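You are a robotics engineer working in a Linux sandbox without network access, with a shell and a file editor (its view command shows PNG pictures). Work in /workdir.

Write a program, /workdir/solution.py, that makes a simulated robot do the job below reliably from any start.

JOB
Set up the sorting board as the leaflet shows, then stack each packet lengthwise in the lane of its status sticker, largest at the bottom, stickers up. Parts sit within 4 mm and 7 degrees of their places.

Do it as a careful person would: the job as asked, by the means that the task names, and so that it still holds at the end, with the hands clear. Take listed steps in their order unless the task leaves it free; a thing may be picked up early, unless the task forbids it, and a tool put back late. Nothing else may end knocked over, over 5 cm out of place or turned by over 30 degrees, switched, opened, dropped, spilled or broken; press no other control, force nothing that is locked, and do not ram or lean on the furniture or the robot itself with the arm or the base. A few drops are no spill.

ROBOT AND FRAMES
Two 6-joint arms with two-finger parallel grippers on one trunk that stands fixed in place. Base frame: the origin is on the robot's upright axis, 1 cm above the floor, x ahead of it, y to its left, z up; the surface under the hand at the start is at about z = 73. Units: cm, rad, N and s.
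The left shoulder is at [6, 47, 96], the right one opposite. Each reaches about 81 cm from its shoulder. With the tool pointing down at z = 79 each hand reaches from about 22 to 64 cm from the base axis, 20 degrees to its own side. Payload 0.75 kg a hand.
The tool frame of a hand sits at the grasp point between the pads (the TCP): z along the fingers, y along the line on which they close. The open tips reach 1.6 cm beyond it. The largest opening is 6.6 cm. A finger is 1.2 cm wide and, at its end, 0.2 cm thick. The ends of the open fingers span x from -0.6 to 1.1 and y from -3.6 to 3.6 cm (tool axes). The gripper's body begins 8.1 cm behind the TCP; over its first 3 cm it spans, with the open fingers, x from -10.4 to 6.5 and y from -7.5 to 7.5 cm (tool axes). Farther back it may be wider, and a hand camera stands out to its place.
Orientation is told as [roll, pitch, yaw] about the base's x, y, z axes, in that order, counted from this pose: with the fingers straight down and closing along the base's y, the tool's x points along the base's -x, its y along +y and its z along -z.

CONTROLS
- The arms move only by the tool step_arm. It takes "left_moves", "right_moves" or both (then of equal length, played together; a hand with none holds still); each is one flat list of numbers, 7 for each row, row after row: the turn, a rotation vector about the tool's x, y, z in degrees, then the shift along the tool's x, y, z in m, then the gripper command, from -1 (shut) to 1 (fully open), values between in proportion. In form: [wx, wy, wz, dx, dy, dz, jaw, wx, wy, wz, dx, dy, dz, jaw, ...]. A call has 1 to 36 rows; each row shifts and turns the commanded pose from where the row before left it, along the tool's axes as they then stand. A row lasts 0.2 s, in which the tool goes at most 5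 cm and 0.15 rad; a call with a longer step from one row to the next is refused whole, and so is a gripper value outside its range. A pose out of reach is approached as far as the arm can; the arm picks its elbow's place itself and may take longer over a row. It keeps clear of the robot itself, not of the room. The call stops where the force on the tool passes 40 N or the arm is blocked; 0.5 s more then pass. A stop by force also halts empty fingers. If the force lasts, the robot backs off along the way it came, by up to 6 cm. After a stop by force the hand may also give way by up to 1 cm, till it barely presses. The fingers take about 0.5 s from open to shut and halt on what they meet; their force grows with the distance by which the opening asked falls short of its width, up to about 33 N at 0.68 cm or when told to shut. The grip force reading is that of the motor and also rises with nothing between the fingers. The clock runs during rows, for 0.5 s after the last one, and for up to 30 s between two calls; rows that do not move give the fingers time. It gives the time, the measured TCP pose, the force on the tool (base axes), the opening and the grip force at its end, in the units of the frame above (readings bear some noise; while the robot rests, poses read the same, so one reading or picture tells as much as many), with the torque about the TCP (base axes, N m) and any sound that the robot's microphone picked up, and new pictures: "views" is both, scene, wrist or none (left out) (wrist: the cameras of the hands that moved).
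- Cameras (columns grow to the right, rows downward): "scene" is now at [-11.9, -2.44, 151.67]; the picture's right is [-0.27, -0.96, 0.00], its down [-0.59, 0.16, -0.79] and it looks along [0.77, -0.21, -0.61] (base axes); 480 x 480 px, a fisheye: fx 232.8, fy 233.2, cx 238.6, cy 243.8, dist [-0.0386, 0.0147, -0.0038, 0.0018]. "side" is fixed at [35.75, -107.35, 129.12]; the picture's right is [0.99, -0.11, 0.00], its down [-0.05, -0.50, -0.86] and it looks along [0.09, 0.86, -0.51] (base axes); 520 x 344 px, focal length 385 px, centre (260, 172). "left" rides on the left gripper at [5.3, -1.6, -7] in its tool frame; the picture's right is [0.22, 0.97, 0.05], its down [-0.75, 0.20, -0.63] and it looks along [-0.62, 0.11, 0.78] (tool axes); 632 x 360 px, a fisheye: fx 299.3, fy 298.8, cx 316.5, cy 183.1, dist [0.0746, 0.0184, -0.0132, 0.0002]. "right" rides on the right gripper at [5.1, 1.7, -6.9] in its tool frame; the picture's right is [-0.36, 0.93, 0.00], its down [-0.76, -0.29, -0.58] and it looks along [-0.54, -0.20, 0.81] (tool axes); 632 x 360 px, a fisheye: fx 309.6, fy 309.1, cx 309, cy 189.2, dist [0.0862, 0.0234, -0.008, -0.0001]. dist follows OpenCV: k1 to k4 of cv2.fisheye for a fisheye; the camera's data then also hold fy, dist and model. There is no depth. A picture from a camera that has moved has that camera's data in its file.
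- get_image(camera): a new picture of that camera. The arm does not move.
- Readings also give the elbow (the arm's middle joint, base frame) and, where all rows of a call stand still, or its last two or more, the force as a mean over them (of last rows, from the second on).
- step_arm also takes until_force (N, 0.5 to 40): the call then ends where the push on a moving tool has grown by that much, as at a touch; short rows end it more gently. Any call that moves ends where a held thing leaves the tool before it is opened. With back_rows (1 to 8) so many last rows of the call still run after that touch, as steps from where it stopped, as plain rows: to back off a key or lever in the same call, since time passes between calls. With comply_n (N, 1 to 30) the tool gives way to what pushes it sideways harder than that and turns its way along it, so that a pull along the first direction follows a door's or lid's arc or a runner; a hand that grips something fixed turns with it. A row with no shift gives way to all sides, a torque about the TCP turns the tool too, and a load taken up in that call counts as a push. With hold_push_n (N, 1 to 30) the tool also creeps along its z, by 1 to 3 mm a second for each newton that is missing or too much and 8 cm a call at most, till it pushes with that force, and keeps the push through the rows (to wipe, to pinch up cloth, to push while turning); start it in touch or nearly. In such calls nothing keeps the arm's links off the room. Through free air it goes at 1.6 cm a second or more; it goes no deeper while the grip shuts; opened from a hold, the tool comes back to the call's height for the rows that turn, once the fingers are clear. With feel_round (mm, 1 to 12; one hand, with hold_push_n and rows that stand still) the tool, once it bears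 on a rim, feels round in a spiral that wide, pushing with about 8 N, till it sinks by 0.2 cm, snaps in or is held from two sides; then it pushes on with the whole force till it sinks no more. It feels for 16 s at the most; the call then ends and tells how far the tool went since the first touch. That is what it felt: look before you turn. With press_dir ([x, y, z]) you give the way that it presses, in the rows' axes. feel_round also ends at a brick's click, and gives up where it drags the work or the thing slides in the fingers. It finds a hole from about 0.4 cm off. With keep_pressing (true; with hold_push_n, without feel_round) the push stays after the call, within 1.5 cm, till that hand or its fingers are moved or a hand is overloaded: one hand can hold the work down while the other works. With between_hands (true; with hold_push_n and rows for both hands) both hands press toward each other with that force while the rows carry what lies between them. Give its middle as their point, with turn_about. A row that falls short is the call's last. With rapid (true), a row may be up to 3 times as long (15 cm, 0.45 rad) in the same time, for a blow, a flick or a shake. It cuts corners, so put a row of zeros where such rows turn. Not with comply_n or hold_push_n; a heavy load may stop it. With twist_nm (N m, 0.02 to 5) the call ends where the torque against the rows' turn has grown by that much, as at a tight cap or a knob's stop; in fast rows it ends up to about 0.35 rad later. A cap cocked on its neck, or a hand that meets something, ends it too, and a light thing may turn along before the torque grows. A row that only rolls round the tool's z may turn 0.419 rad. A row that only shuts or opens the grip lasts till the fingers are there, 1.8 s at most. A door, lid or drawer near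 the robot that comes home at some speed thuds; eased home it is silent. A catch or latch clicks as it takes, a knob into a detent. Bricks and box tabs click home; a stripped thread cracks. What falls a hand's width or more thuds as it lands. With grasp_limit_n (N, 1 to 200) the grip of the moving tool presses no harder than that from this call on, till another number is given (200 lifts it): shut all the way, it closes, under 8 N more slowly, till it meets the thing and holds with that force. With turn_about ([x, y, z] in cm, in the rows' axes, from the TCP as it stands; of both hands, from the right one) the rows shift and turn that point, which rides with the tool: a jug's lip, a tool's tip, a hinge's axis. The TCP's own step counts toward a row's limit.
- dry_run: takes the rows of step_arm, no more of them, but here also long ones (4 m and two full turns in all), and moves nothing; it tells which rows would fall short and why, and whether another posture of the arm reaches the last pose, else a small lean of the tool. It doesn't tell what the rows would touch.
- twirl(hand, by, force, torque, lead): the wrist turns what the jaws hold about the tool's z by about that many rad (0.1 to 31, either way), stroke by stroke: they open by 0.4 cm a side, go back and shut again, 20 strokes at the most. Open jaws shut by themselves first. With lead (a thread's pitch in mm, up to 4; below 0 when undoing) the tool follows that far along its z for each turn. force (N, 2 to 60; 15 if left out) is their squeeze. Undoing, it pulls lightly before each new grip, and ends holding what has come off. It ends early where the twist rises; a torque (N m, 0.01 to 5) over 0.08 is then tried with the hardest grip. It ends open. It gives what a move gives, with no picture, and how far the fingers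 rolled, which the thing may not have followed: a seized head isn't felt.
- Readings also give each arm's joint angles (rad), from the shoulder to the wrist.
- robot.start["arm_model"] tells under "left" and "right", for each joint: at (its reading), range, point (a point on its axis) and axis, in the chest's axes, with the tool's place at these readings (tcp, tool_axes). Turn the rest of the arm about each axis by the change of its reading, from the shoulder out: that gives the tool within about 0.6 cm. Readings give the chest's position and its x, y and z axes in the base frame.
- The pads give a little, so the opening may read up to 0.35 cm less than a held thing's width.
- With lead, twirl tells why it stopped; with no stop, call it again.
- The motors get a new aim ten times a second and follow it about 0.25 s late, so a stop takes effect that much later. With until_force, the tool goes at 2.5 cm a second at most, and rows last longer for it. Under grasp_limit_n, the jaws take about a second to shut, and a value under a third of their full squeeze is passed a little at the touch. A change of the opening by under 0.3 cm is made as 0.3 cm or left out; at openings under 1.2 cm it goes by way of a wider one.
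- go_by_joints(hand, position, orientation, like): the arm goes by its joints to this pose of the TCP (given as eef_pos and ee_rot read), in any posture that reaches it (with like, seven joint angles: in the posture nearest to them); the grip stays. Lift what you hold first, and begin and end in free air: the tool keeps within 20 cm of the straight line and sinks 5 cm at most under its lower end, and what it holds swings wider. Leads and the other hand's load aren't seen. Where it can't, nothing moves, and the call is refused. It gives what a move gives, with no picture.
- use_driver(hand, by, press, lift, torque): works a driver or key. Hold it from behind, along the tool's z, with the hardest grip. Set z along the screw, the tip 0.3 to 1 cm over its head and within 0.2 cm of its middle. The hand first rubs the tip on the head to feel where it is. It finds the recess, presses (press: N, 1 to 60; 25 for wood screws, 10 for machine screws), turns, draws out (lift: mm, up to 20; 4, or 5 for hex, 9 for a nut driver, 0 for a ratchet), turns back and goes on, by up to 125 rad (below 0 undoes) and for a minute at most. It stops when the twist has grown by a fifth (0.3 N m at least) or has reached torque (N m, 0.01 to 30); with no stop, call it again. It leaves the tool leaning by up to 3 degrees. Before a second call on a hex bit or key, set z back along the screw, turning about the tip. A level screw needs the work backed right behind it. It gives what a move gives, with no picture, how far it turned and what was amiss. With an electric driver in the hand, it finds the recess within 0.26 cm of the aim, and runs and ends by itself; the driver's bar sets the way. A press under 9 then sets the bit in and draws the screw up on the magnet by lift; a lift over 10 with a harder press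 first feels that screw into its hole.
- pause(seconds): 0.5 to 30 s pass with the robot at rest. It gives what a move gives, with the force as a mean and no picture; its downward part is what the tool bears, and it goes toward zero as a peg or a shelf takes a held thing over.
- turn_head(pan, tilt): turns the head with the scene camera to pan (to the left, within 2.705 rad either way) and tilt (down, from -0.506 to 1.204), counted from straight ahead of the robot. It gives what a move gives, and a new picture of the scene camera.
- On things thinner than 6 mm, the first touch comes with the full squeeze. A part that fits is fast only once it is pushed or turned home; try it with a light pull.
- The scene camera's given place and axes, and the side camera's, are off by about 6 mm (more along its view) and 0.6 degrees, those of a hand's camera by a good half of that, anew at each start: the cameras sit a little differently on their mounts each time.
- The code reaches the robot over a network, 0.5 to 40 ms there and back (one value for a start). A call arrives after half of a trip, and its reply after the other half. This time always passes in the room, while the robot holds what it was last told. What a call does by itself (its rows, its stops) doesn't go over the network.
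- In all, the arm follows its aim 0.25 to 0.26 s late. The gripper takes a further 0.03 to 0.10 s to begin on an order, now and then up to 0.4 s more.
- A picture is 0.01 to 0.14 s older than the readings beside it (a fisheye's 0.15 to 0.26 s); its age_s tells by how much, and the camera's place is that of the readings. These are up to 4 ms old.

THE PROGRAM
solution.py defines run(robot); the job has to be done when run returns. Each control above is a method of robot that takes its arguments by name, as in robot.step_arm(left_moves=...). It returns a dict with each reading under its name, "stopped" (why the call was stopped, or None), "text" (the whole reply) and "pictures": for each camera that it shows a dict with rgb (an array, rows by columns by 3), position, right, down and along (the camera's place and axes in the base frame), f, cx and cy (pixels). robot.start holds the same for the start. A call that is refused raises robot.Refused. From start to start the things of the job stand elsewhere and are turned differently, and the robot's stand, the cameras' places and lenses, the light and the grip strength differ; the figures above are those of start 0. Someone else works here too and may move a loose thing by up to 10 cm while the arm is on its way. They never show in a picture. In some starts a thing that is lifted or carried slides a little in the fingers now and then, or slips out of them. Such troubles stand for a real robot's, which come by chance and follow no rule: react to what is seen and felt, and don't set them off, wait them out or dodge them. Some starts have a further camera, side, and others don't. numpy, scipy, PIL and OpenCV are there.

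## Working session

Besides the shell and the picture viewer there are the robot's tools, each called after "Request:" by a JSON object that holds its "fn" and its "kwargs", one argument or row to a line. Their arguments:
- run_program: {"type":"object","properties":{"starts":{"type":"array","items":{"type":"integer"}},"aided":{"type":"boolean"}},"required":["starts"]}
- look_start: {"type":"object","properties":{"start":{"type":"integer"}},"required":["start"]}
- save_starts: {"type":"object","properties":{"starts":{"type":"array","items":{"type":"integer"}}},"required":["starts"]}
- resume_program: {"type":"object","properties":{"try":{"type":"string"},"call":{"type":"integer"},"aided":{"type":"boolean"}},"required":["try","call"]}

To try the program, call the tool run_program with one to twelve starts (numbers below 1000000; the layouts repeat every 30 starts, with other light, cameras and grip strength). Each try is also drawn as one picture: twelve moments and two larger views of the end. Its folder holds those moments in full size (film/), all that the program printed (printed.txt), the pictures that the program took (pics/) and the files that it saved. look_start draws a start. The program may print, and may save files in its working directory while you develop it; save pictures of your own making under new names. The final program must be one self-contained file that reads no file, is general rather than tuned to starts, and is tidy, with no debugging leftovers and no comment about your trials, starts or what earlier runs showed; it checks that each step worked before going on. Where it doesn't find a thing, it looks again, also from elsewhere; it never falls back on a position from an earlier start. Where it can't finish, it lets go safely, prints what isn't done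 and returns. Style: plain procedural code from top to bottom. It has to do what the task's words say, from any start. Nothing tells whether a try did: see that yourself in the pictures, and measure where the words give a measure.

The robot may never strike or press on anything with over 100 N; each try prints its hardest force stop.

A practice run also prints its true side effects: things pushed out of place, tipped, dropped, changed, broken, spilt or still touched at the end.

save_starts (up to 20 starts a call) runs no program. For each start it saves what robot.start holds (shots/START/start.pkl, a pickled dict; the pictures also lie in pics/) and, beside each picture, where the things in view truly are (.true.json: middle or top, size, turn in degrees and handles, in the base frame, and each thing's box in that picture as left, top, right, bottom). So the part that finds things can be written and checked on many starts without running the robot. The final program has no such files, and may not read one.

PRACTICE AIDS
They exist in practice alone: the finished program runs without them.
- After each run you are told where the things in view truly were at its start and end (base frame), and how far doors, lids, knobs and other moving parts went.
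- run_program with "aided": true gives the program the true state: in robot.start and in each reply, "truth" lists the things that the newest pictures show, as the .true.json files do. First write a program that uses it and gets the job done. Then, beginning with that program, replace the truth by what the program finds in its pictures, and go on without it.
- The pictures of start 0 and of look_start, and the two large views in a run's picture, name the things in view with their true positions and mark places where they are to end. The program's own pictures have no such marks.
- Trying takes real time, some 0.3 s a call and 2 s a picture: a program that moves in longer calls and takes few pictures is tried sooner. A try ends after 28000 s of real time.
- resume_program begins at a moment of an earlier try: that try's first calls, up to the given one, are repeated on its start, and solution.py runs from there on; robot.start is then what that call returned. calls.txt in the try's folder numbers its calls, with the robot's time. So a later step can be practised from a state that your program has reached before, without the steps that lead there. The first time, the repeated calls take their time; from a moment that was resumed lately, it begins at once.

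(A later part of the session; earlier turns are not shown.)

```bash
cd /workdir && wc -l src/* && cat build.sh
```

```text
   177 src/10_geometry.py
   138 src/20_edges.py
    62 src/25_models.py
    96 src/27_parts.py
   108 src/30_arm.py
   220 src/40_motion.py
   234 src/50_calibrate.py
   200 src/60_find.py
    50 src/62_leaflet.py
    84 src/64_stock.py
   119 src/66_watch.py
    85 src/70_plan.py
   150 src/72_moves.py
   254 src/80_handle.py
   119 src/90_run.py
    34 src/kin0.py
  2130 total
cd /workdir; cat src/[0-9]*.py $1 > solution.py; python3 -c "import solution"
```

```bash
cd /workdir && cat src/70_plan* src/72_moves*
```

```text
# ---------------------------------------------------------------- planning grasps
# A hold is one arm's grasp of a part at one place: "grasp" is the tool's pose in the part's frame,
# "tool" its pose in the room (rolled off the grasp where reach demands it), "cost" its risk.

REGRASP_COST, PASSING_COST, DETOUR_COST = 2.5, 4.0, 12.0
STRAIGHT_ELBOW = 0.2


def list_grasps(world, part, T):
    """The pinches on the sides of the part that face upward in this pose: poses, widths, bites and costs."""
    first, last = placed([part["boxes"][0], part["boxes"][-1]], pose(), world["scale"])
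    grasps = []
    for inward, (closing, (B, size)) in itertools.product((X, Y, Z, -X, -Y, -Z), ((X, first), (Y, first), (Z, last))):
        along, width, thickness = np.cross(closing, inward), size @ closing, abs(size @ inward)
        if T[2, :3] @ inward > -0.4 or inward @ closing or width > WIDE - 0.35 or (closing[1] and inward[2]):
            continue
        span, bites = abs(size @ along) / 2 - 1.0, [bite for bite in (1.0, 1.5, 2.0) if bite < thickness - 0.9]
        if part["kind"] == "divider" and closing[2]:
            bites = [0.85]
        for lean, offset, bite, flip in itertools.product(np.arange(-60, 61, 7.5) * DEG, np.linspace(-span, span, 9),
                                                          bites or [thickness - 0.06], (1, -1)):
            ahead = np.cos(lean) * inward + np.sin(lean) * along
            axes = np.array([flip * (np.cos(lean) * along - np.sin(lean) * inward), flip * closing, ahead]).T
            corner = 0.5 * abs(np.sin(lean)) * (bite < 1)
            tip = B[:3, 3] + offset * along + (bite - corner - thickness / 2) * inward
            cost = (0.03 * offset ** 2 + 0.3 * (offset / span) ** 2 + 0.6 * (2 - bite) ** 2 + 0.7 * lean ** 2
                    + 3 * corner + 0.2 / (WIDE - width) ** 2)
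            grasps.append((pose(tip - axes @ TIP, axes), width, bite, cost))
    return [np.array(column) for column in zip(*grasps)]


def jaw_gap(width, roll=0.0):
    """The least opening with which the fingers pass down or up beside a part."""
    return min(width + (0.7 if width > 1 else 1.2) + 2.2 * abs(roll), WIDE)


def pose_costs(arm, tools, widths, boxes, roll=0.0):
    """The risk of working at each tool pose: infinite out of reach or without room."""
    costs = np.full(len(tools), np.inf)
    spare = -0.5 if arm["held"] else 0.7
    usable = reachable(arm, tools, spare) & (tools[:, 2, 2] < -0.4 - 0.1 * spare)
    usable[usable] = reachable(arm, shifted(tools[usable], HOVER * Z), -0.5)
    for width in np.unique(widths[usable]):
        some = usable & (widths == width)
        room = clearances(gripper_pieces(arm, jaw_gap(width, roll)), tools[some], boxes)
        costs[some] = np.where(room > -0.2 + 0.15 * spare, 3 * np.exp(-room / 0.3) + 0.5 * np.exp(-room), np.inf)
        costs[some] += 0.15 * sum(~reachable(arm, tools[some], margin) for margin in (1.2, 2, 3))
        costs[some] += 0.15 / (solve(arm["hand"], tools[some])[:, 2] - STRAIGHT_ELBOW) ** 2
    return costs


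def rolled(world, part, T, grasps, roll, taking):
    """Tool poses that lean off these grasps: round the pinch for taking, round the part's lower edge for leaving."""
    if not taking:
        return T @ about(np.sign(roll) * part["size"][0] * world["scale"] / 2 * X, turn(roll * Y)) @ grasps
    pinches = T @ grasps @ pose(PINCH)
    axes = pinches[:, :3, 0] if part["kind"] == "sign" else unit(np.cross(Z, pinches[:, :3, 1]))
    tilts = Rotation.from_rotvec(roll * axes).as_matrix()
    return pose(pinches[:, :3, 3], tilts @ pinches[:, :3, :3]) @ pose(-PINCH)


def list_holds(world, part, T, grasps, taking):
    """For each arm and grasp, the best hold for taking the part from a pose or for leaving it there."""
    poses, widths, bites, own_costs = grasps
    boxes, holds = obstacles(world, part), {}
    usual = {"packet": 9, "sign": 12, "divider": 12}[part["kind"]] * DEG * (1 if taking else 0.6)
    rolls = np.array(sorted(range(-8, 9), key=abs)) * usual / 3
    for arm in world["arms"].values():
        body = np.array([corners(box) for box in body_boxes(arm)])
        room = clearances(body, poses, placed(part["boxes"], pose(), world["scale"]))
        best = np.where((room > 0.8) | (arm["held"] is part), np.inf, -1)
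        for roll in rolls if taking or part["kind"] == "packet" else rolls[:1]:
            risk = abs(roll / usual) ** 1.7 + 0.5 * bool(roll)
            index = np.flatnonzero((best > risk) & (abs(roll) * widths / 2 < bites - 0.35))
            if not len(index):
                break
            tools = rolled(world, part, T, poses[index], roll, taking)
            for i, tool_pose, cost in zip(index, tools, pose_costs(arm, tools, widths[index], boxes, roll) + risk):
                if cost < best[i]:
                    best[i] = cost
                    holds[arm["hand"], i] = {"hand": arm["hand"], "grasp": poses[i], "width": widths[i], "roll": roll,
                                             "bite": bites[i], "tool": tool_pose, "cost": cost + own_costs[i] / 2}
    return holds


# ---------------------------------------------------------------- planning moves
# A move takes a part with one hold ("take") and leaves it with another ("leave") in a pose "T",
# which lies "depth" deep in a slot or pocket. Where these are holds of different hands, the one
# passes the part to the other in the air.

DEPTHS = {"packet": 0.0, "sign": POCKET_TOP, "divider": RAIL_TOP}


def cheapest(options):
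    return min(options, key=lambda option: option["cost"], default=None)


def free_table(world):
    """Spots on the table that lie well within its edges."""
    x, y, across, along = cv2.boundingRect(world["table"])
    return np.array([(a, b, table_height(world)) for a in range(x, x + across, 3) for b in range(y, y + along, 3)
                     if cv2.pointPolygonTest(world["table"], (a, b), True) > 4])


def list_stops(world, part, avoid):
    """Poses in which a part can wait for another grasp, and their costs: free table, for a sign rather a pocket."""
    boxes, scale = kit_boxes(world, part) + world["racks"] + list(avoid), world["scale"]
    stops = pose(free_table(world)[:, None], turns(Z, np.arange(0, 360, 15) * DEG)).reshape(-1, 4, 4)
    room = clearances(((CORNERS + Z / 2) * (part["size"] * scale + 2 * X))[None], stops, boxes)
    stops, costs = stops[room > 0.8], 2 * np.exp(-room[room > 0.8])
    if part["kind"] != "sign":
        return stops, costs
    pockets = np.array([way for y in LANES
                        for way in ways_round(part, world["board"] @ pose(scale * (POCKET_X * X + y * Y)))])
    empty = clearances(corners(block(-0.5, 0.5, -3, 3, 2.5, 6))[None], pockets, boxes) > 0.2
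    return np.r_[stops, pockets[empty]], np.r_[costs + 0.7 * DETOUR_COST, np.zeros(empty.sum())]


def leg_costs(world, holds, stops, boxes):
    """For each stop and hold: the cost of the hold and of its grasp at that stop (without boxes, by reach alone)."""
    costs = np.full((len(stops), len(holds) + 1), np.inf)
    for i, hold in enumerate(holds):
        arm, tools = world["arms"][hold["hand"]], stops @ hold["grasp"]
        costs[:, i] = hold["cost"] + pose_costs(arm, tools, np.full(len(tools), hold["width"]), boxes)
    return costs


def varied(holds):
    """The cheapest hold for each arm and orientation."""
    kinds = {}
    for hold in sorted(holds, key=lambda hold: hold["cost"]):
        kinds.setdefault((hold["hand"], *hold["grasp"][:3, :3].round(2).ravel()), hold)
    return list(kinds.values())


def relay_move(world, part, takes, leaves, avoid):
    """The best move to a stop from which one of the last holds can take the part, or else nearer to that."""
    (stops, own_costs), takes, leaves = list_stops(world, part, avoid), varied(takes), varied(leaves)
    goal = world["board"] @ part["seat"]
    for boxes, keep in (([], 80), (obstacles(world, part), 1)):
        first = leg_costs(world, takes, stops, boxes)
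        farther = DETOUR_COST + np.abs(stops[:, 1, 3] - goal[1, 3]) / 8 - stops[:, :3, 1] @ goal[:3, 1]
        costs = own_costs + first.min(1) + np.minimum(leg_costs(world, leaves, stops, boxes).min(1), farther)
        best = np.argsort(costs)[:keep]
        if not np.isfinite(costs).any():
            return None
        stops, own_costs = stops[best], own_costs[best]
    take = takes[first[best[0]].argmin()]
    return {"take": take, "leave": {**take, "tool": stops[0] @ take["grasp"], "roll": 0.0}, "T": stops[0],
            "depth": POCKET_TOP * world["scale"] * (stops[0, 2, 3] > table_height(world)), "last": False,
            "cost": costs[best[0]] + REGRASP_COST}


def meeting(world, holds):
    """A pose in the air in which two hands reach their grasps of a part most easily, or None."""
    random, count, boxes = world["random"], 6000, obstacles(world)
    places = random.uniform((28, -12, 18), (50, 12, 36), (count, 3)) + table_height(world) * Z
    poses, costs = pose(places, Rotation.random(count, random).as_matrix()), np.zeros(count)
    for hold, back in itertools.product(holds, (0, 1.5 * HOVER)):
        arm, tools = world["arms"][hold["hand"]], poses @ hold["grasp"] @ pose(-back * Z)
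        costs += np.abs(solve(arm["hand"], tools) - [0, 0, 1.4, 0, 1.1, 0]) ** 2 @ [0, 0, 2, 1, 2, 0.2]
        fine = reachable(arm, tools, 2.5)
        fine[fine] = clearances(gripper_pieces(arm, WIDE), tools[fine], boxes) > 3.5
        poses, costs = poses[fine], costs[fine]
    return poses[costs.argmin()] if len(poses) else None


def room_beside(world, take, hand, grasps, width):
    """The gap between the hand of one hold and another hand that comes in open for each of these grasps."""
    boxes = placed(gripper_boxes(world["arms"][take["hand"]], jaw_gap(take["width"])), take["grasp"], 1)
    pieces = gripper_pieces(world["arms"][hand], jaw_gap(width + 0.6))
    return np.min([clearances(pieces, grasps @ pose(-back * Z), boxes) for back in (0, 3)], 0)


def spread_of(holds, count):
    """Some of the holds, more of the cheap ones."""
    holds = sorted(holds, key=lambda hold: hold["cost"])
    return [holds[i] for i in np.unique((len(holds) * np.linspace(0, 0.95, count) ** 2).astype(int))] if holds else []


def passing_move(world, takes, leaves):
    """The best move that passes the part to one of the last holds of the other hand."""
    options = []
    for take in spread_of(takes, 40):
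        others = spread_of([hold for hold in leaves if hold["hand"] != take["hand"]], 150)
        room = room_beside(world, take, others[0]["hand"], np.array([h["grasp"] for h in others]), others[0]["width"])
        options += [{"take": take, "leave": hold, "depth": 0.0, "last": False,
                     "cost": take["cost"] + hold["cost"] + 3 / gap ** 2 + PASSING_COST}
                    for hold, gap in zip(others, room) if gap > 0.7]
    for option in spread_of(options, 25):
        option["T"] = meeting(world, (option["take"], option["leave"]))
        if option["T"] is not None:
            return option
    return None


def best_move(world, part, grasps, takes, direct=True, avoid=()):
    """The cheapest way toward the part's seat that begins with one of these holds (not direct: to a stop)."""
    if not takes:
        return None
    goals, moves = ways_round(part, world["board"] @ part["seat"]), []
    for goal in goals if direct else []:
        moves += [{"take": takes[key], "leave": leave, "T": goal, "depth": DEPTHS[part["kind"]] * world["scale"],
                   "last": True, "cost": takes[key]["cost"] + leave["cost"]}
                  for key, leave in list_holds(world, part, goal, grasps, False).items() if key in takes]
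    least = cheapest(takes.values())["cost"]
    if not moves or cheapest(moves)["cost"] > least + REGRASP_COST:
        upright = list_grasps(world, part, goals[0])
        leaves = [hold for goal in goals for hold in list_holds(world, part, goal, upright, False).values()]
        moves += filter(None, [relay_move(world, part, takes.values(), leaves, avoid)])
        if not moves or (part["kind"] == "sign" and direct and cheapest(moves)["cost"] > least + PASSING_COST):
            leaves += [{"hand": hand, "grasp": grasp, "width": width, "cost": cost + PASSING_COST}
                       for grasp, width, _, cost in zip(*upright) for hand in HANDS]
            moves += filter(None, [passing_move(world, takes.values(), leaves)])
    return {**cheapest(moves), "direct": direct, "avoid": avoid} if moves else None


def plan_move(world, part, direct=True, avoid=()):
    grasps = list_grasps(world, part, part["T"])
    return best_move(world, part, grasps, list_holds(world, part, part["T"], grasps, True), direct, avoid)


def present_grasp(arm):
    return inverse(arm["grip"])[None], np.array([arm["width"]]), np.full(1, np.inf), np.zeros(1)


def present_hold(arm):
    return {"hand": arm["hand"], "grasp": inverse(arm["grip"]), "width": arm["width"], "cost": 0.0}


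def plan_carry(world, arm, direct, avoid):
    """Like plan_move, for a part that is in the hand."""
    return best_move(world, arm["held"], present_grasp(arm), {(arm["hand"], 0): present_hold(arm)}, direct, avoid)
```

```bash
cd /workdir && cat src/80_handle*
```

```text
# ---------------------------------------------------------------- taking and leaving parts

LIGHT, GENTLE, FIRM = 6, 18, 200


def roomiest_gap(world, arm, part, hold):
    """The opening that leaves the fingers most room between the part and its neighbours."""
    boxes, width = obstacles(world, part), hold["width"]
    return max(np.linspace(jaw_gap(width, hold["roll"]), jaw_gap(width + 1.6, hold["roll"]), 5),
               key=lambda gap: min(clearances(finger_pieces(gap), hold["tool"][None], boxes)[0], (gap - width) / 2))


def is_holding(world, arm, roll=0.0):
    return -min(0.5, arm["width"] - 0.06) < opening(world, arm) - arm["width"] < 0.5 + 2.5 * abs(roll)


def rise(world, arm, height, way=Z):
    """Straight up or along another way, slowly at first."""
    here, stages = tool(world, arm), [h for h in (0.2, 0.5, 1, 1.5, 2) if h < height] + [height]
    return glide(world, arm, [shifted(here, h * way) for h in stages], 1.2)


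def squared_grip(seen, grasp):
    """The part's pose in the tool once the closing fingers have centred and squared it."""
    slip = pose(-PINCH) @ seen @ grasp @ pose(PINCH)
    return pose(PINCH + slip[:3, 3] * [1, 0, 1], turn(turn_of(slip) * Y)) @ pose(-PINCH) @ inverse(grasp)


def close_in(world, arm, goal, width, tolerance):
    """Brings the open fingers to a pose, the more exactly the less room they have beside the part."""
    tips = TIP + np.outer([1, -1], Y) * max(width / 2, 2)
    tolerance = np.array([1, 1, 1.6]) * np.clip((arm["jaw"] - width) / 4, 0.1, tolerance)
    return glide(world, arm, [goal], 0.7) and settle(world, arm, goal, tips, tolerance)


def pinch(world, arm, part, T, hold):
    """Shuts the fingers on a part in this pose. Tells whether they hold it; if not, they open again."""
    gap, roll, seen = arm["jaw"], hold.get("roll", 0.0), inverse(tool(world, arm)) @ T
    set_jaws(world, arm, 0, grasp_limit_n=GENTLE if part["kind"] == "packet" else LIGHT if roll else FIRM)
    arm["width"] = hold["width"]
    if is_holding(world, arm, roll):
        arm.update(held=part, grip=squared_grip(seen, hold["grasp"]))
    else:
        set_jaws(world, arm, gap)
    return arm["held"] is part


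def ease_out(world, arm):
    """Grips a thin part firmly; if it is pinched askew, only once it has swung into line just under a pocket's rim."""
    here = tool(world, arm)
    swing = (arm["held"]["T"] - here @ arm["grip"])[:3, 3]
    if opening(world, arm) > arm["width"] + 0.12:
        stages = ((0, 0.2), (0.1, 0.55), (0.4, 0.9), (1, 1.05))
        glide(world, arm, [shifted(here, share * swing + height * Z) for share, height in stages], 0.3, False)
    set_jaws(world, arm, 0, grasp_limit_n=FIRM)


def lift(world, arm, hold, gap):
    """Lifts the pinched part. Tells whether it came free; if it sticks, the fingers leave it."""
    part, start = arm["held"], tool(world, arm)[2, 3]
    if hold["roll"] and part["kind"] != "packet":
        ease_out(world, arm)
    if not any(rise(world, arm, HOVER + start - tool(world, arm)[2, 3]) or tool(world, arm)[2, 3] > start + 2.5
               for _ in range(3)):
        let_go(world, arm, gap, part["T"])
        return False
    part.update(T=None, missed_in=None, accepted=False)
    if part["kind"] == "packet" and abs(apply(hold["grasp"], TIP)[1]) > 2.5:
        measure_grip(world, arm, None)
    return True


def take(world, part, hold):
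    """Picks a part up, measuring it again on the way. Tells whether it is in the hand."""
    arm, relative = world["arms"][hold["hand"]], inverse(part["T"]) @ hold["tool"]
    gap, across = roomiest_gap(world, arm, part, hold), (part["T"] @ hold["grasp"])[:3, 1]
    up = unit(Z - across[2] * across)
    top = max((corners(box) @ up).max() for box in placed(part["boxes"], part["T"], world["scale"]))
    above = top - (apply(hold["tool"], finger_pieces(gap)[:2]) @ up).min() + 0.6
    make_way(world, arm)
    arm["jaw"] = WIDE
    if not travel(world, arm, shifted(hold["tool"], above * up + max(HOVER - above, 2) * Z)):
        return False
    for height, tolerance in ((above, 0.17), (0, 0.22)):
        seen = confirm(world, [hand_view(world, arm)], part)
        goal, arm["jaw"] = shifted(part["T"] @ relative, height * up), gap
        if not (seen and close_in(world, arm, goal, hold["width"], tolerance)):
            rise(world, arm, HOVER - height, up)
            return False
    if hold["bite"] < 0.6:
        glide(world, arm, [shifted(goal, -0.25 * up)], 0.2, False)
    if not pinch(world, arm, part, part["T"], hold):
        rise(world, arm, HOVER, up)
        return False
    return lift(world, arm, hold, gap)


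def both_views(world, arm, watcher):
    """A picture by the working hand, and one by the watching hand with the working gripper blanked out."""
    views = [hand_view(world, arm)]
    if watcher:
        views.append(hand_view(world, watcher))
        blank_out(views[1], apply(tool(world, arm), gripper_pieces(arm, opening(world, arm))), 1)
    return views


def measure_grip(world, arm, watcher):
    """Measures how the part lies in the hand, where it may have slid or swung. Tells whether it was seen there."""
    if not is_holding(world, arm):
        return False
    views, here, thin = both_views(world, arm, watcher), tool(world, arm), arm["width"] < 1

    def fit_about(slide, swing, swung=0.0):
        guess = here @ about(PINCH, turn(swung * Y)) @ arm["grip"]
        twists = np.diag([slide, 0.04, slide, 0.08 if thin else 0.03, swing, 0.02 if thin else 0.008])
        modes = modes_about(apply(here, PINCH), guess[:3, 3], twists @ np.kron(np.eye(2), here[:3, :3].T))
        fit = fit_part(world, views, arm["held"], guess, modes)
        return {"T": fit["T"], **{key: fit[key] - 0.03 * slide - 0.06 * bool(swung) for key in ("score", "rank")}}

    fit = max(fit_about(0.15, 0.04), fit_about(0.35, 0.07), fit_about(0.7, 0.16), key=lambda fit: fit["score"])
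    if fit["score"] < (0.42 if watcher else 0.28):
        fit = max(fit, *(fit_about(0.9, 0.13, a * DEG) for a in range(-90, 91, 20)), key=lambda fit: fit["rank"])
    if fit["score"] > GOOD_FIT:
        arm["grip"] = inverse(here) @ fit["T"]
    return fit["score"] > GOOD_FIT


def leaving_hold(world, arm, part, T):
    return list_holds(world, part, T, present_grasp(arm), False).get((arm["hand"], 0))


def entry_path(world, arm, move):
    """Tool poses that bring a thin part into its slot: one end first, up to that end's stop, then level."""
    half, depth, paths = arm["held"]["size"][1] * world["scale"] / 2, move["depth"], []
    for end in (1, -1):
        tilt = about(end * half * Y, turn(-0.27 * end * depth / half * X))
        stages = ((tilt, -0.35, depth + 0.3), (tilt, -0.35, 0.66 * depth), (tilt, 0.22, 0.66 * depth),
                  (pose(), 0.2, 0.5 * depth), (pose(), 0, 0))
        paths.append(np.array([move["T"] @ pose(end * slide * Y + height * Z) @ T @ inverse(arm["grip"])
                               for T, slide, height in stages]))
    return max(paths, key=lambda path: reachable(arm, path).all() + solve(arm["hand"], path[1])[2])


def lower(world, arm, move, watcher, trusting):
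    """Lowers the held part from above into its place. Gives the hold there, or None if it did not get in."""
    part, depth = arm["held"], move["depth"]
    for height, tolerance in ((1.0, [0.4, 0.4, 0.5]), (0, [0.11, 0.11, 0.22])):
        hold = (measure_grip(world, arm, watcher) or trusting) and leaving_hold(world, arm, part, move["T"])
        if not hold or not is_holding(world, arm):
            return None
        path = entry_path(world, arm, move) if depth else [shifted(hold["tool"], 0.25 * Z)]
        goal, feet = shifted(path[0], height * Z), apply(arm["grip"], (CORNERS[::2] + Z / 2) * part["size"])
        if not (glide(world, arm, [goal], 0.7) and settle(world, arm, goal, feet, tolerance)):
            return None
    if depth:
        if not (glide(world, arm, path[1:2], 0.35) and glide(world, arm, path[2:], 0.35, False)):
            return None
        measure_grip(world, arm, watcher)
        ends = apply(inverse(move["T"]) @ tool(world, arm) @ arm["grip"], np.outer([0.5, -0.5], Y) * part["size"])
        if abs(ends[:, 0].mean()) > 0.6 or ends[:, 2].max() > depth - 0.7 or not is_holding(world, arm):
            return None
    return hold


def let_go(world, arm, gap, T):
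    """Leaves the held part, which should come to rest in that pose, and lifts the hand off it."""
    set_jaws(world, arm, gap)
    arm["held"]["T"], arm["held"] = T, None
    rise(world, arm, HOVER)
    set_jaws(world, arm, WIDE)


def put_down(world, arm):
    """The last resort: leaves the held part, turned as it is, on the roomiest spot of the table in reach."""
    here, pieces = tool(world, arm), load_pieces(world, arm, WIDE)
    offset = here[:3, 3] * [1, 1, 0] + (apply(here, pieces)[..., 2].min() - 0.4) * Z
    goals = pose(free_table(world) - offset) @ here
    worth = clearances(pieces, goals, kit_boxes(world) + world["racks"]) + 9 * reachable(arm, goals)
    if travel(world, arm, shifted(goals[worth.argmax()], HOVER * Z)):
        glide(world, arm, [goals[worth.argmax()]], 0.5)
    let_go(world, arm, jaw_gap(arm["width"]), tool(world, arm) @ arm["grip"])


def deliver(world, arm, move, attempt):
    """Leaves the held part in the move's place and checks it there. Tells whether the hand let go."""
    part, watcher = arm["held"], partner(world, arm)
    if not travel(world, arm, shifted(move["leave"]["tool"], HOVER * Z)):
        rise(world, arm, 2)
        measure_grip(world, arm, None)
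        return False
    if (arm["width"] > 1 and not attempt) or not go_to_see(world, watcher, part, shifted(move["T"], 3 * Z)):
        watcher = None
    hold = lower(world, arm, move, watcher, attempt > 2)
    if not hold:
        rise(world, arm, 4)
        return False
    let_go(world, arm, roomiest_gap(world, arm, part, hold), move["T"])
    if not confirm(world, both_views(world, arm, watcher), part, any_way=part["lost_at"] is not None):
        look_around(world, move["T"][:3, 3])
    return True


def back_off(world, arm):
    rise(world, arm, 1.5 * HOVER, -tool(world, arm)[:3, 2])


def hand_over(world, arm, move):
    """Passes the held part to the other hand in the air. Gives the arm that holds it in the end."""
    part, other, hold = arm["held"], partner(world, arm), {**move["leave"], "roll": 0.0}

    def goal(back):
        return tool(world, arm) @ arm["grip"] @ hold["grasp"] @ pose(-back * Z)

    def is_ready():
        return (measure_grip(world, arm, other)
                and room_beside(world, present_hold(arm), other["hand"], hold["grasp"][None], hold["width"])[0] > 0.3)

    if not (travel(world, arm, move["T"] @ inverse(arm["grip"])) and go_to_see(world, other, part, move["T"])
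            and is_ready() and route(world, other, goal(1.5 * HOVER))[1] and travel(world, other, goal(1.5 * HOVER))):
        return arm
    other["jaw"] = jaw_gap(hold["width"] + 0.6)
    if not (all(is_ready() and close_in(world, other, goal(back), hold["width"], 0.17) for back in (4, 0))
            and pinch(world, other, part, tool(world, arm) @ arm["grip"], hold)):
        back_off(world, other)
        return arm
    set_jaws(world, arm, jaw_gap(arm["width"] + 0.6))
    arm["held"] = None
    back_off(world, arm)
    return other


def carry(world, arm, move):
    """Brings the held part to its place, planning anew after each setback."""
    part = arm["held"]
    for attempt in range(9):
        if not is_holding(world, arm):
            set_jaws(world, arm, 0)
            if opening(world, arm) < 0.06 + 0.15 * arm["width"]:
                arm["held"], part["lost_at"] = None, tool(world, arm)[:3, 3]
                rise(world, arm, HOVER)
                return
        make_way(world, arm)
        if attempt:
            move = plan_carry(world, arm, move["direct"] and attempt < 6, move["avoid"])
        if not move or not is_holding(world, arm) or attempt == 8:
            break
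        if move["leave"]["hand"] != arm["hand"]:
            arm = hand_over(world, arm, move)
        elif deliver(world, arm, move, attempt):
            return
    put_down(world, arm)
    look_around(world, part["T"][:3, 3])
```

```bash
cd /workdir && cat src/90_run*; cat ed.py; cat t.sh; cat o.sh
```

```text
# ---------------------------------------------------------------- the job

MOST_TRIES, EASY_COST = 9, 2.0


def make_move(world, part, move):
    part["tries"] += 1
    if take(world, part, move["take"]):
        carry(world, world["arms"][move["take"]["hand"]], move)
        part["accepted"] = is_near_seat(world, part, 0.21 + 0.025 * part["tries"])
    else:
        look_around(world, middle_of(world, part))


def in_the_way(world, part):
    """The parts that lie on this one or in its seat."""
    above = [other for other in lying_on(world, part, part["T"])
             if middle_of(world, other)[2] > middle_of(world, part)[2] and other["kind"] == "packet"]
    return above + [other for other in lying_on(world, part, world["board"] @ part["seat"])
                    if not is_seated(world, other)]


def move_aside(world, part, blocked):
    """A move that takes a part well away from another one."""
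    return plan_move(world, part, False, [(pose(middle_of(world, blocked), blocked["T"][:3, :3]), blocked["size"] + 7)])


def clearing_move(world, part):
    """A part to take away so that this one can be moved, and the move for that."""
    blockers = in_the_way(world, part)
    if blockers:
        return blockers[0], move_aside(world, blockers[0], part)
    others = [other for other in world["parts"] if other is not part and other["T"] is not None]
    for other in sorted(others, key=lambda other: np.linalg.norm(middle_of(world, other) - middle_of(world, part)))[:5]:
        T, other["T"] = other["T"], None
        helps, other["T"] = plan_move(world, part), T
        other = (in_the_way(world, other) + [other])[0]
        move = helps and move_aside(world, other, part)
        if move:
            return other, move
    return part, None


def next_move(world, waiting):
    """The part to move next, and its move.

    A sign that needs an empty pocket on its way goes first. Otherwise it is the first part that is easy
    to take, else the easiest, else one that makes room.
    """
    options = []
    for part in waiting:
        move = not in_the_way(world, part) and plan_move(world, part)
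        if not move:
            continue
        if part["kind"] == "sign" and not part["tries"]:
            if not move["last"] and move["cost"] < DETOUR_COST:
                return part, move
        elif move["take"]["cost"] < EASY_COST:
            return part, move
        options.append((part, move))
    if options:
        return min(options, key=lambda option: option[1]["cost"])
    return next((option for option in (clearing_move(world, part) for part in waiting) if option[1]), (None, None))


def work(world):
    """Seats the parts step by step, and looks for any that is lost. Tells whether all are seated."""
    while True:
        waiting = [part for part in world["parts"] if not is_seated(world, part)]
        if not waiting:
            return True
        lost = [part for part in waiting if part["T"] is None and part["tries"] < MOST_TRIES]
        if lost:
            search(world, lost[0])
            lost[0]["tries"] += 3 * (lost[0]["T"] is None)
            continue
        step = min(part["step"] for part in waiting)
        waiting = [part for part in waiting if part["step"] == step and part["tries"] < MOST_TRIES]
        waiting.sort(key=lambda part: (not part["tries"], -abs((world["board"] @ part["seat"])[1, 3])))
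        part, move = next_move(world, waiting)
        if not move or part["tries"] >= MOST_TRIES:
            return False
        make_move(world, part, move)


def inspect(world):
    """Looks the whole board over. Tells whether all parts are seated."""
    look_over(world, apply(world["board"], [(x, y, 5) for x in range(-12, 10, 3) for y in range(-21, 22, 3)]), 6)
    return all(is_seated(world, part) for part in world["parts"])


def do_job(world):
    if take_stock(world):
        for _ in range(3):
            if not work(world) or inspect(world):
                break


def clear_hands(world):
    for arm in sorted(world["arms"].values(), key=lambda arm: arm["held"] is not None):
        if arm["held"]:
            put_down(world, arm)
        park(world, arm)


def run(robot):
    world = make_world(robot)
    for stage in (do_job, clear_hands):
        try:
            stage(world)
        except robot.Refused as refusal:
            print("The robot refused a move:", refusal)
            for arm in world["arms"].values():
                arm["aim_known"] = False
    for part in world["parts"]:
        if part["seat"] is None or not is_near_seat(world, part, 0.4, 7 * DEG):
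            print("Not done:", part["name"], "is not in its place")


def sub(f,a,b):
    f='/workdir/'+(f if '.' in f else __import__('glob').glob('src/%s_*.py'%f,root_dir='/workdir')[0]); s=open(f).read(); assert s.count(a)==1,(f,a,s.count(a)); open(f,'w').write(s.replace(a,b))
def put(f,name,text):
    """replace a top-level def"""
    import re
    f='/workdir/'+__import__('glob').glob('src/%s_*.py'%f,root_dir='/workdir')[0]; s=open(f).read()
    m=re.search(r'^def %s\(.*?\n\n\n'%name,s+'\n\n',re.S|re.M); assert m,name
    open(f,'w').write(s[:m.start()]+(text.strip('\n')+'\n\n\n' if text else '')+s[m.end():])
# troubles only: t.sh RUNPREFIX
for d in runs/$1*; do echo "== $d"; grep -n -E "stock|STOPPED|SOUND|REFUSED|= False|lower = None|PLAN.*None$|> look_around|> search|> put_down|> clearing|> hand_over|FOUND|LOST|ABORT|Error|real " $d/o.txt | sed 's/ packet//; s/  */ /g; s/: *[0-9.]* #/ #/' | sed "s/; the commanded.*//; s/stopped in //; s/\[.yellow., .blue., .green., .red.\] missing \[\]//" | cut -c1-120; grep "^END.*seat" $d/o.txt | tr -d '[]' | awk '{n=NF; d=sqrt($(n-4)^2+$(n-3)^2+$(n-2)^2); printf "%s%s:%d/%.1f ", substr($2,1,1),substr($3,1,1),$(n-7),d} END {print ""}'; done
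# compact log: o.sh RUN [from] [to]
sed -n "${2:-1},${3:-\$}p" runs/$1/o.txt | grep -v -E "> (take|carry|lower|deliver)|deliver = True|pinch.*True|set_jaws [a-z]+ [1-9]|let_go|carry =|take = True|lower = [lr]|^$|calls 0" | sed 's/ packet//; s/ = True//; s/calls 1 //; s/ 0.70//; s/  */ /g; s/\[ /[/g' | cut -d'#' -f2- | cut -c1-150 | awk '{k=$1 $3 $4; if ($2 ~ /^fit/ && k==p) next; p=($2 ~ /^fit/)?k:""; print}'
```

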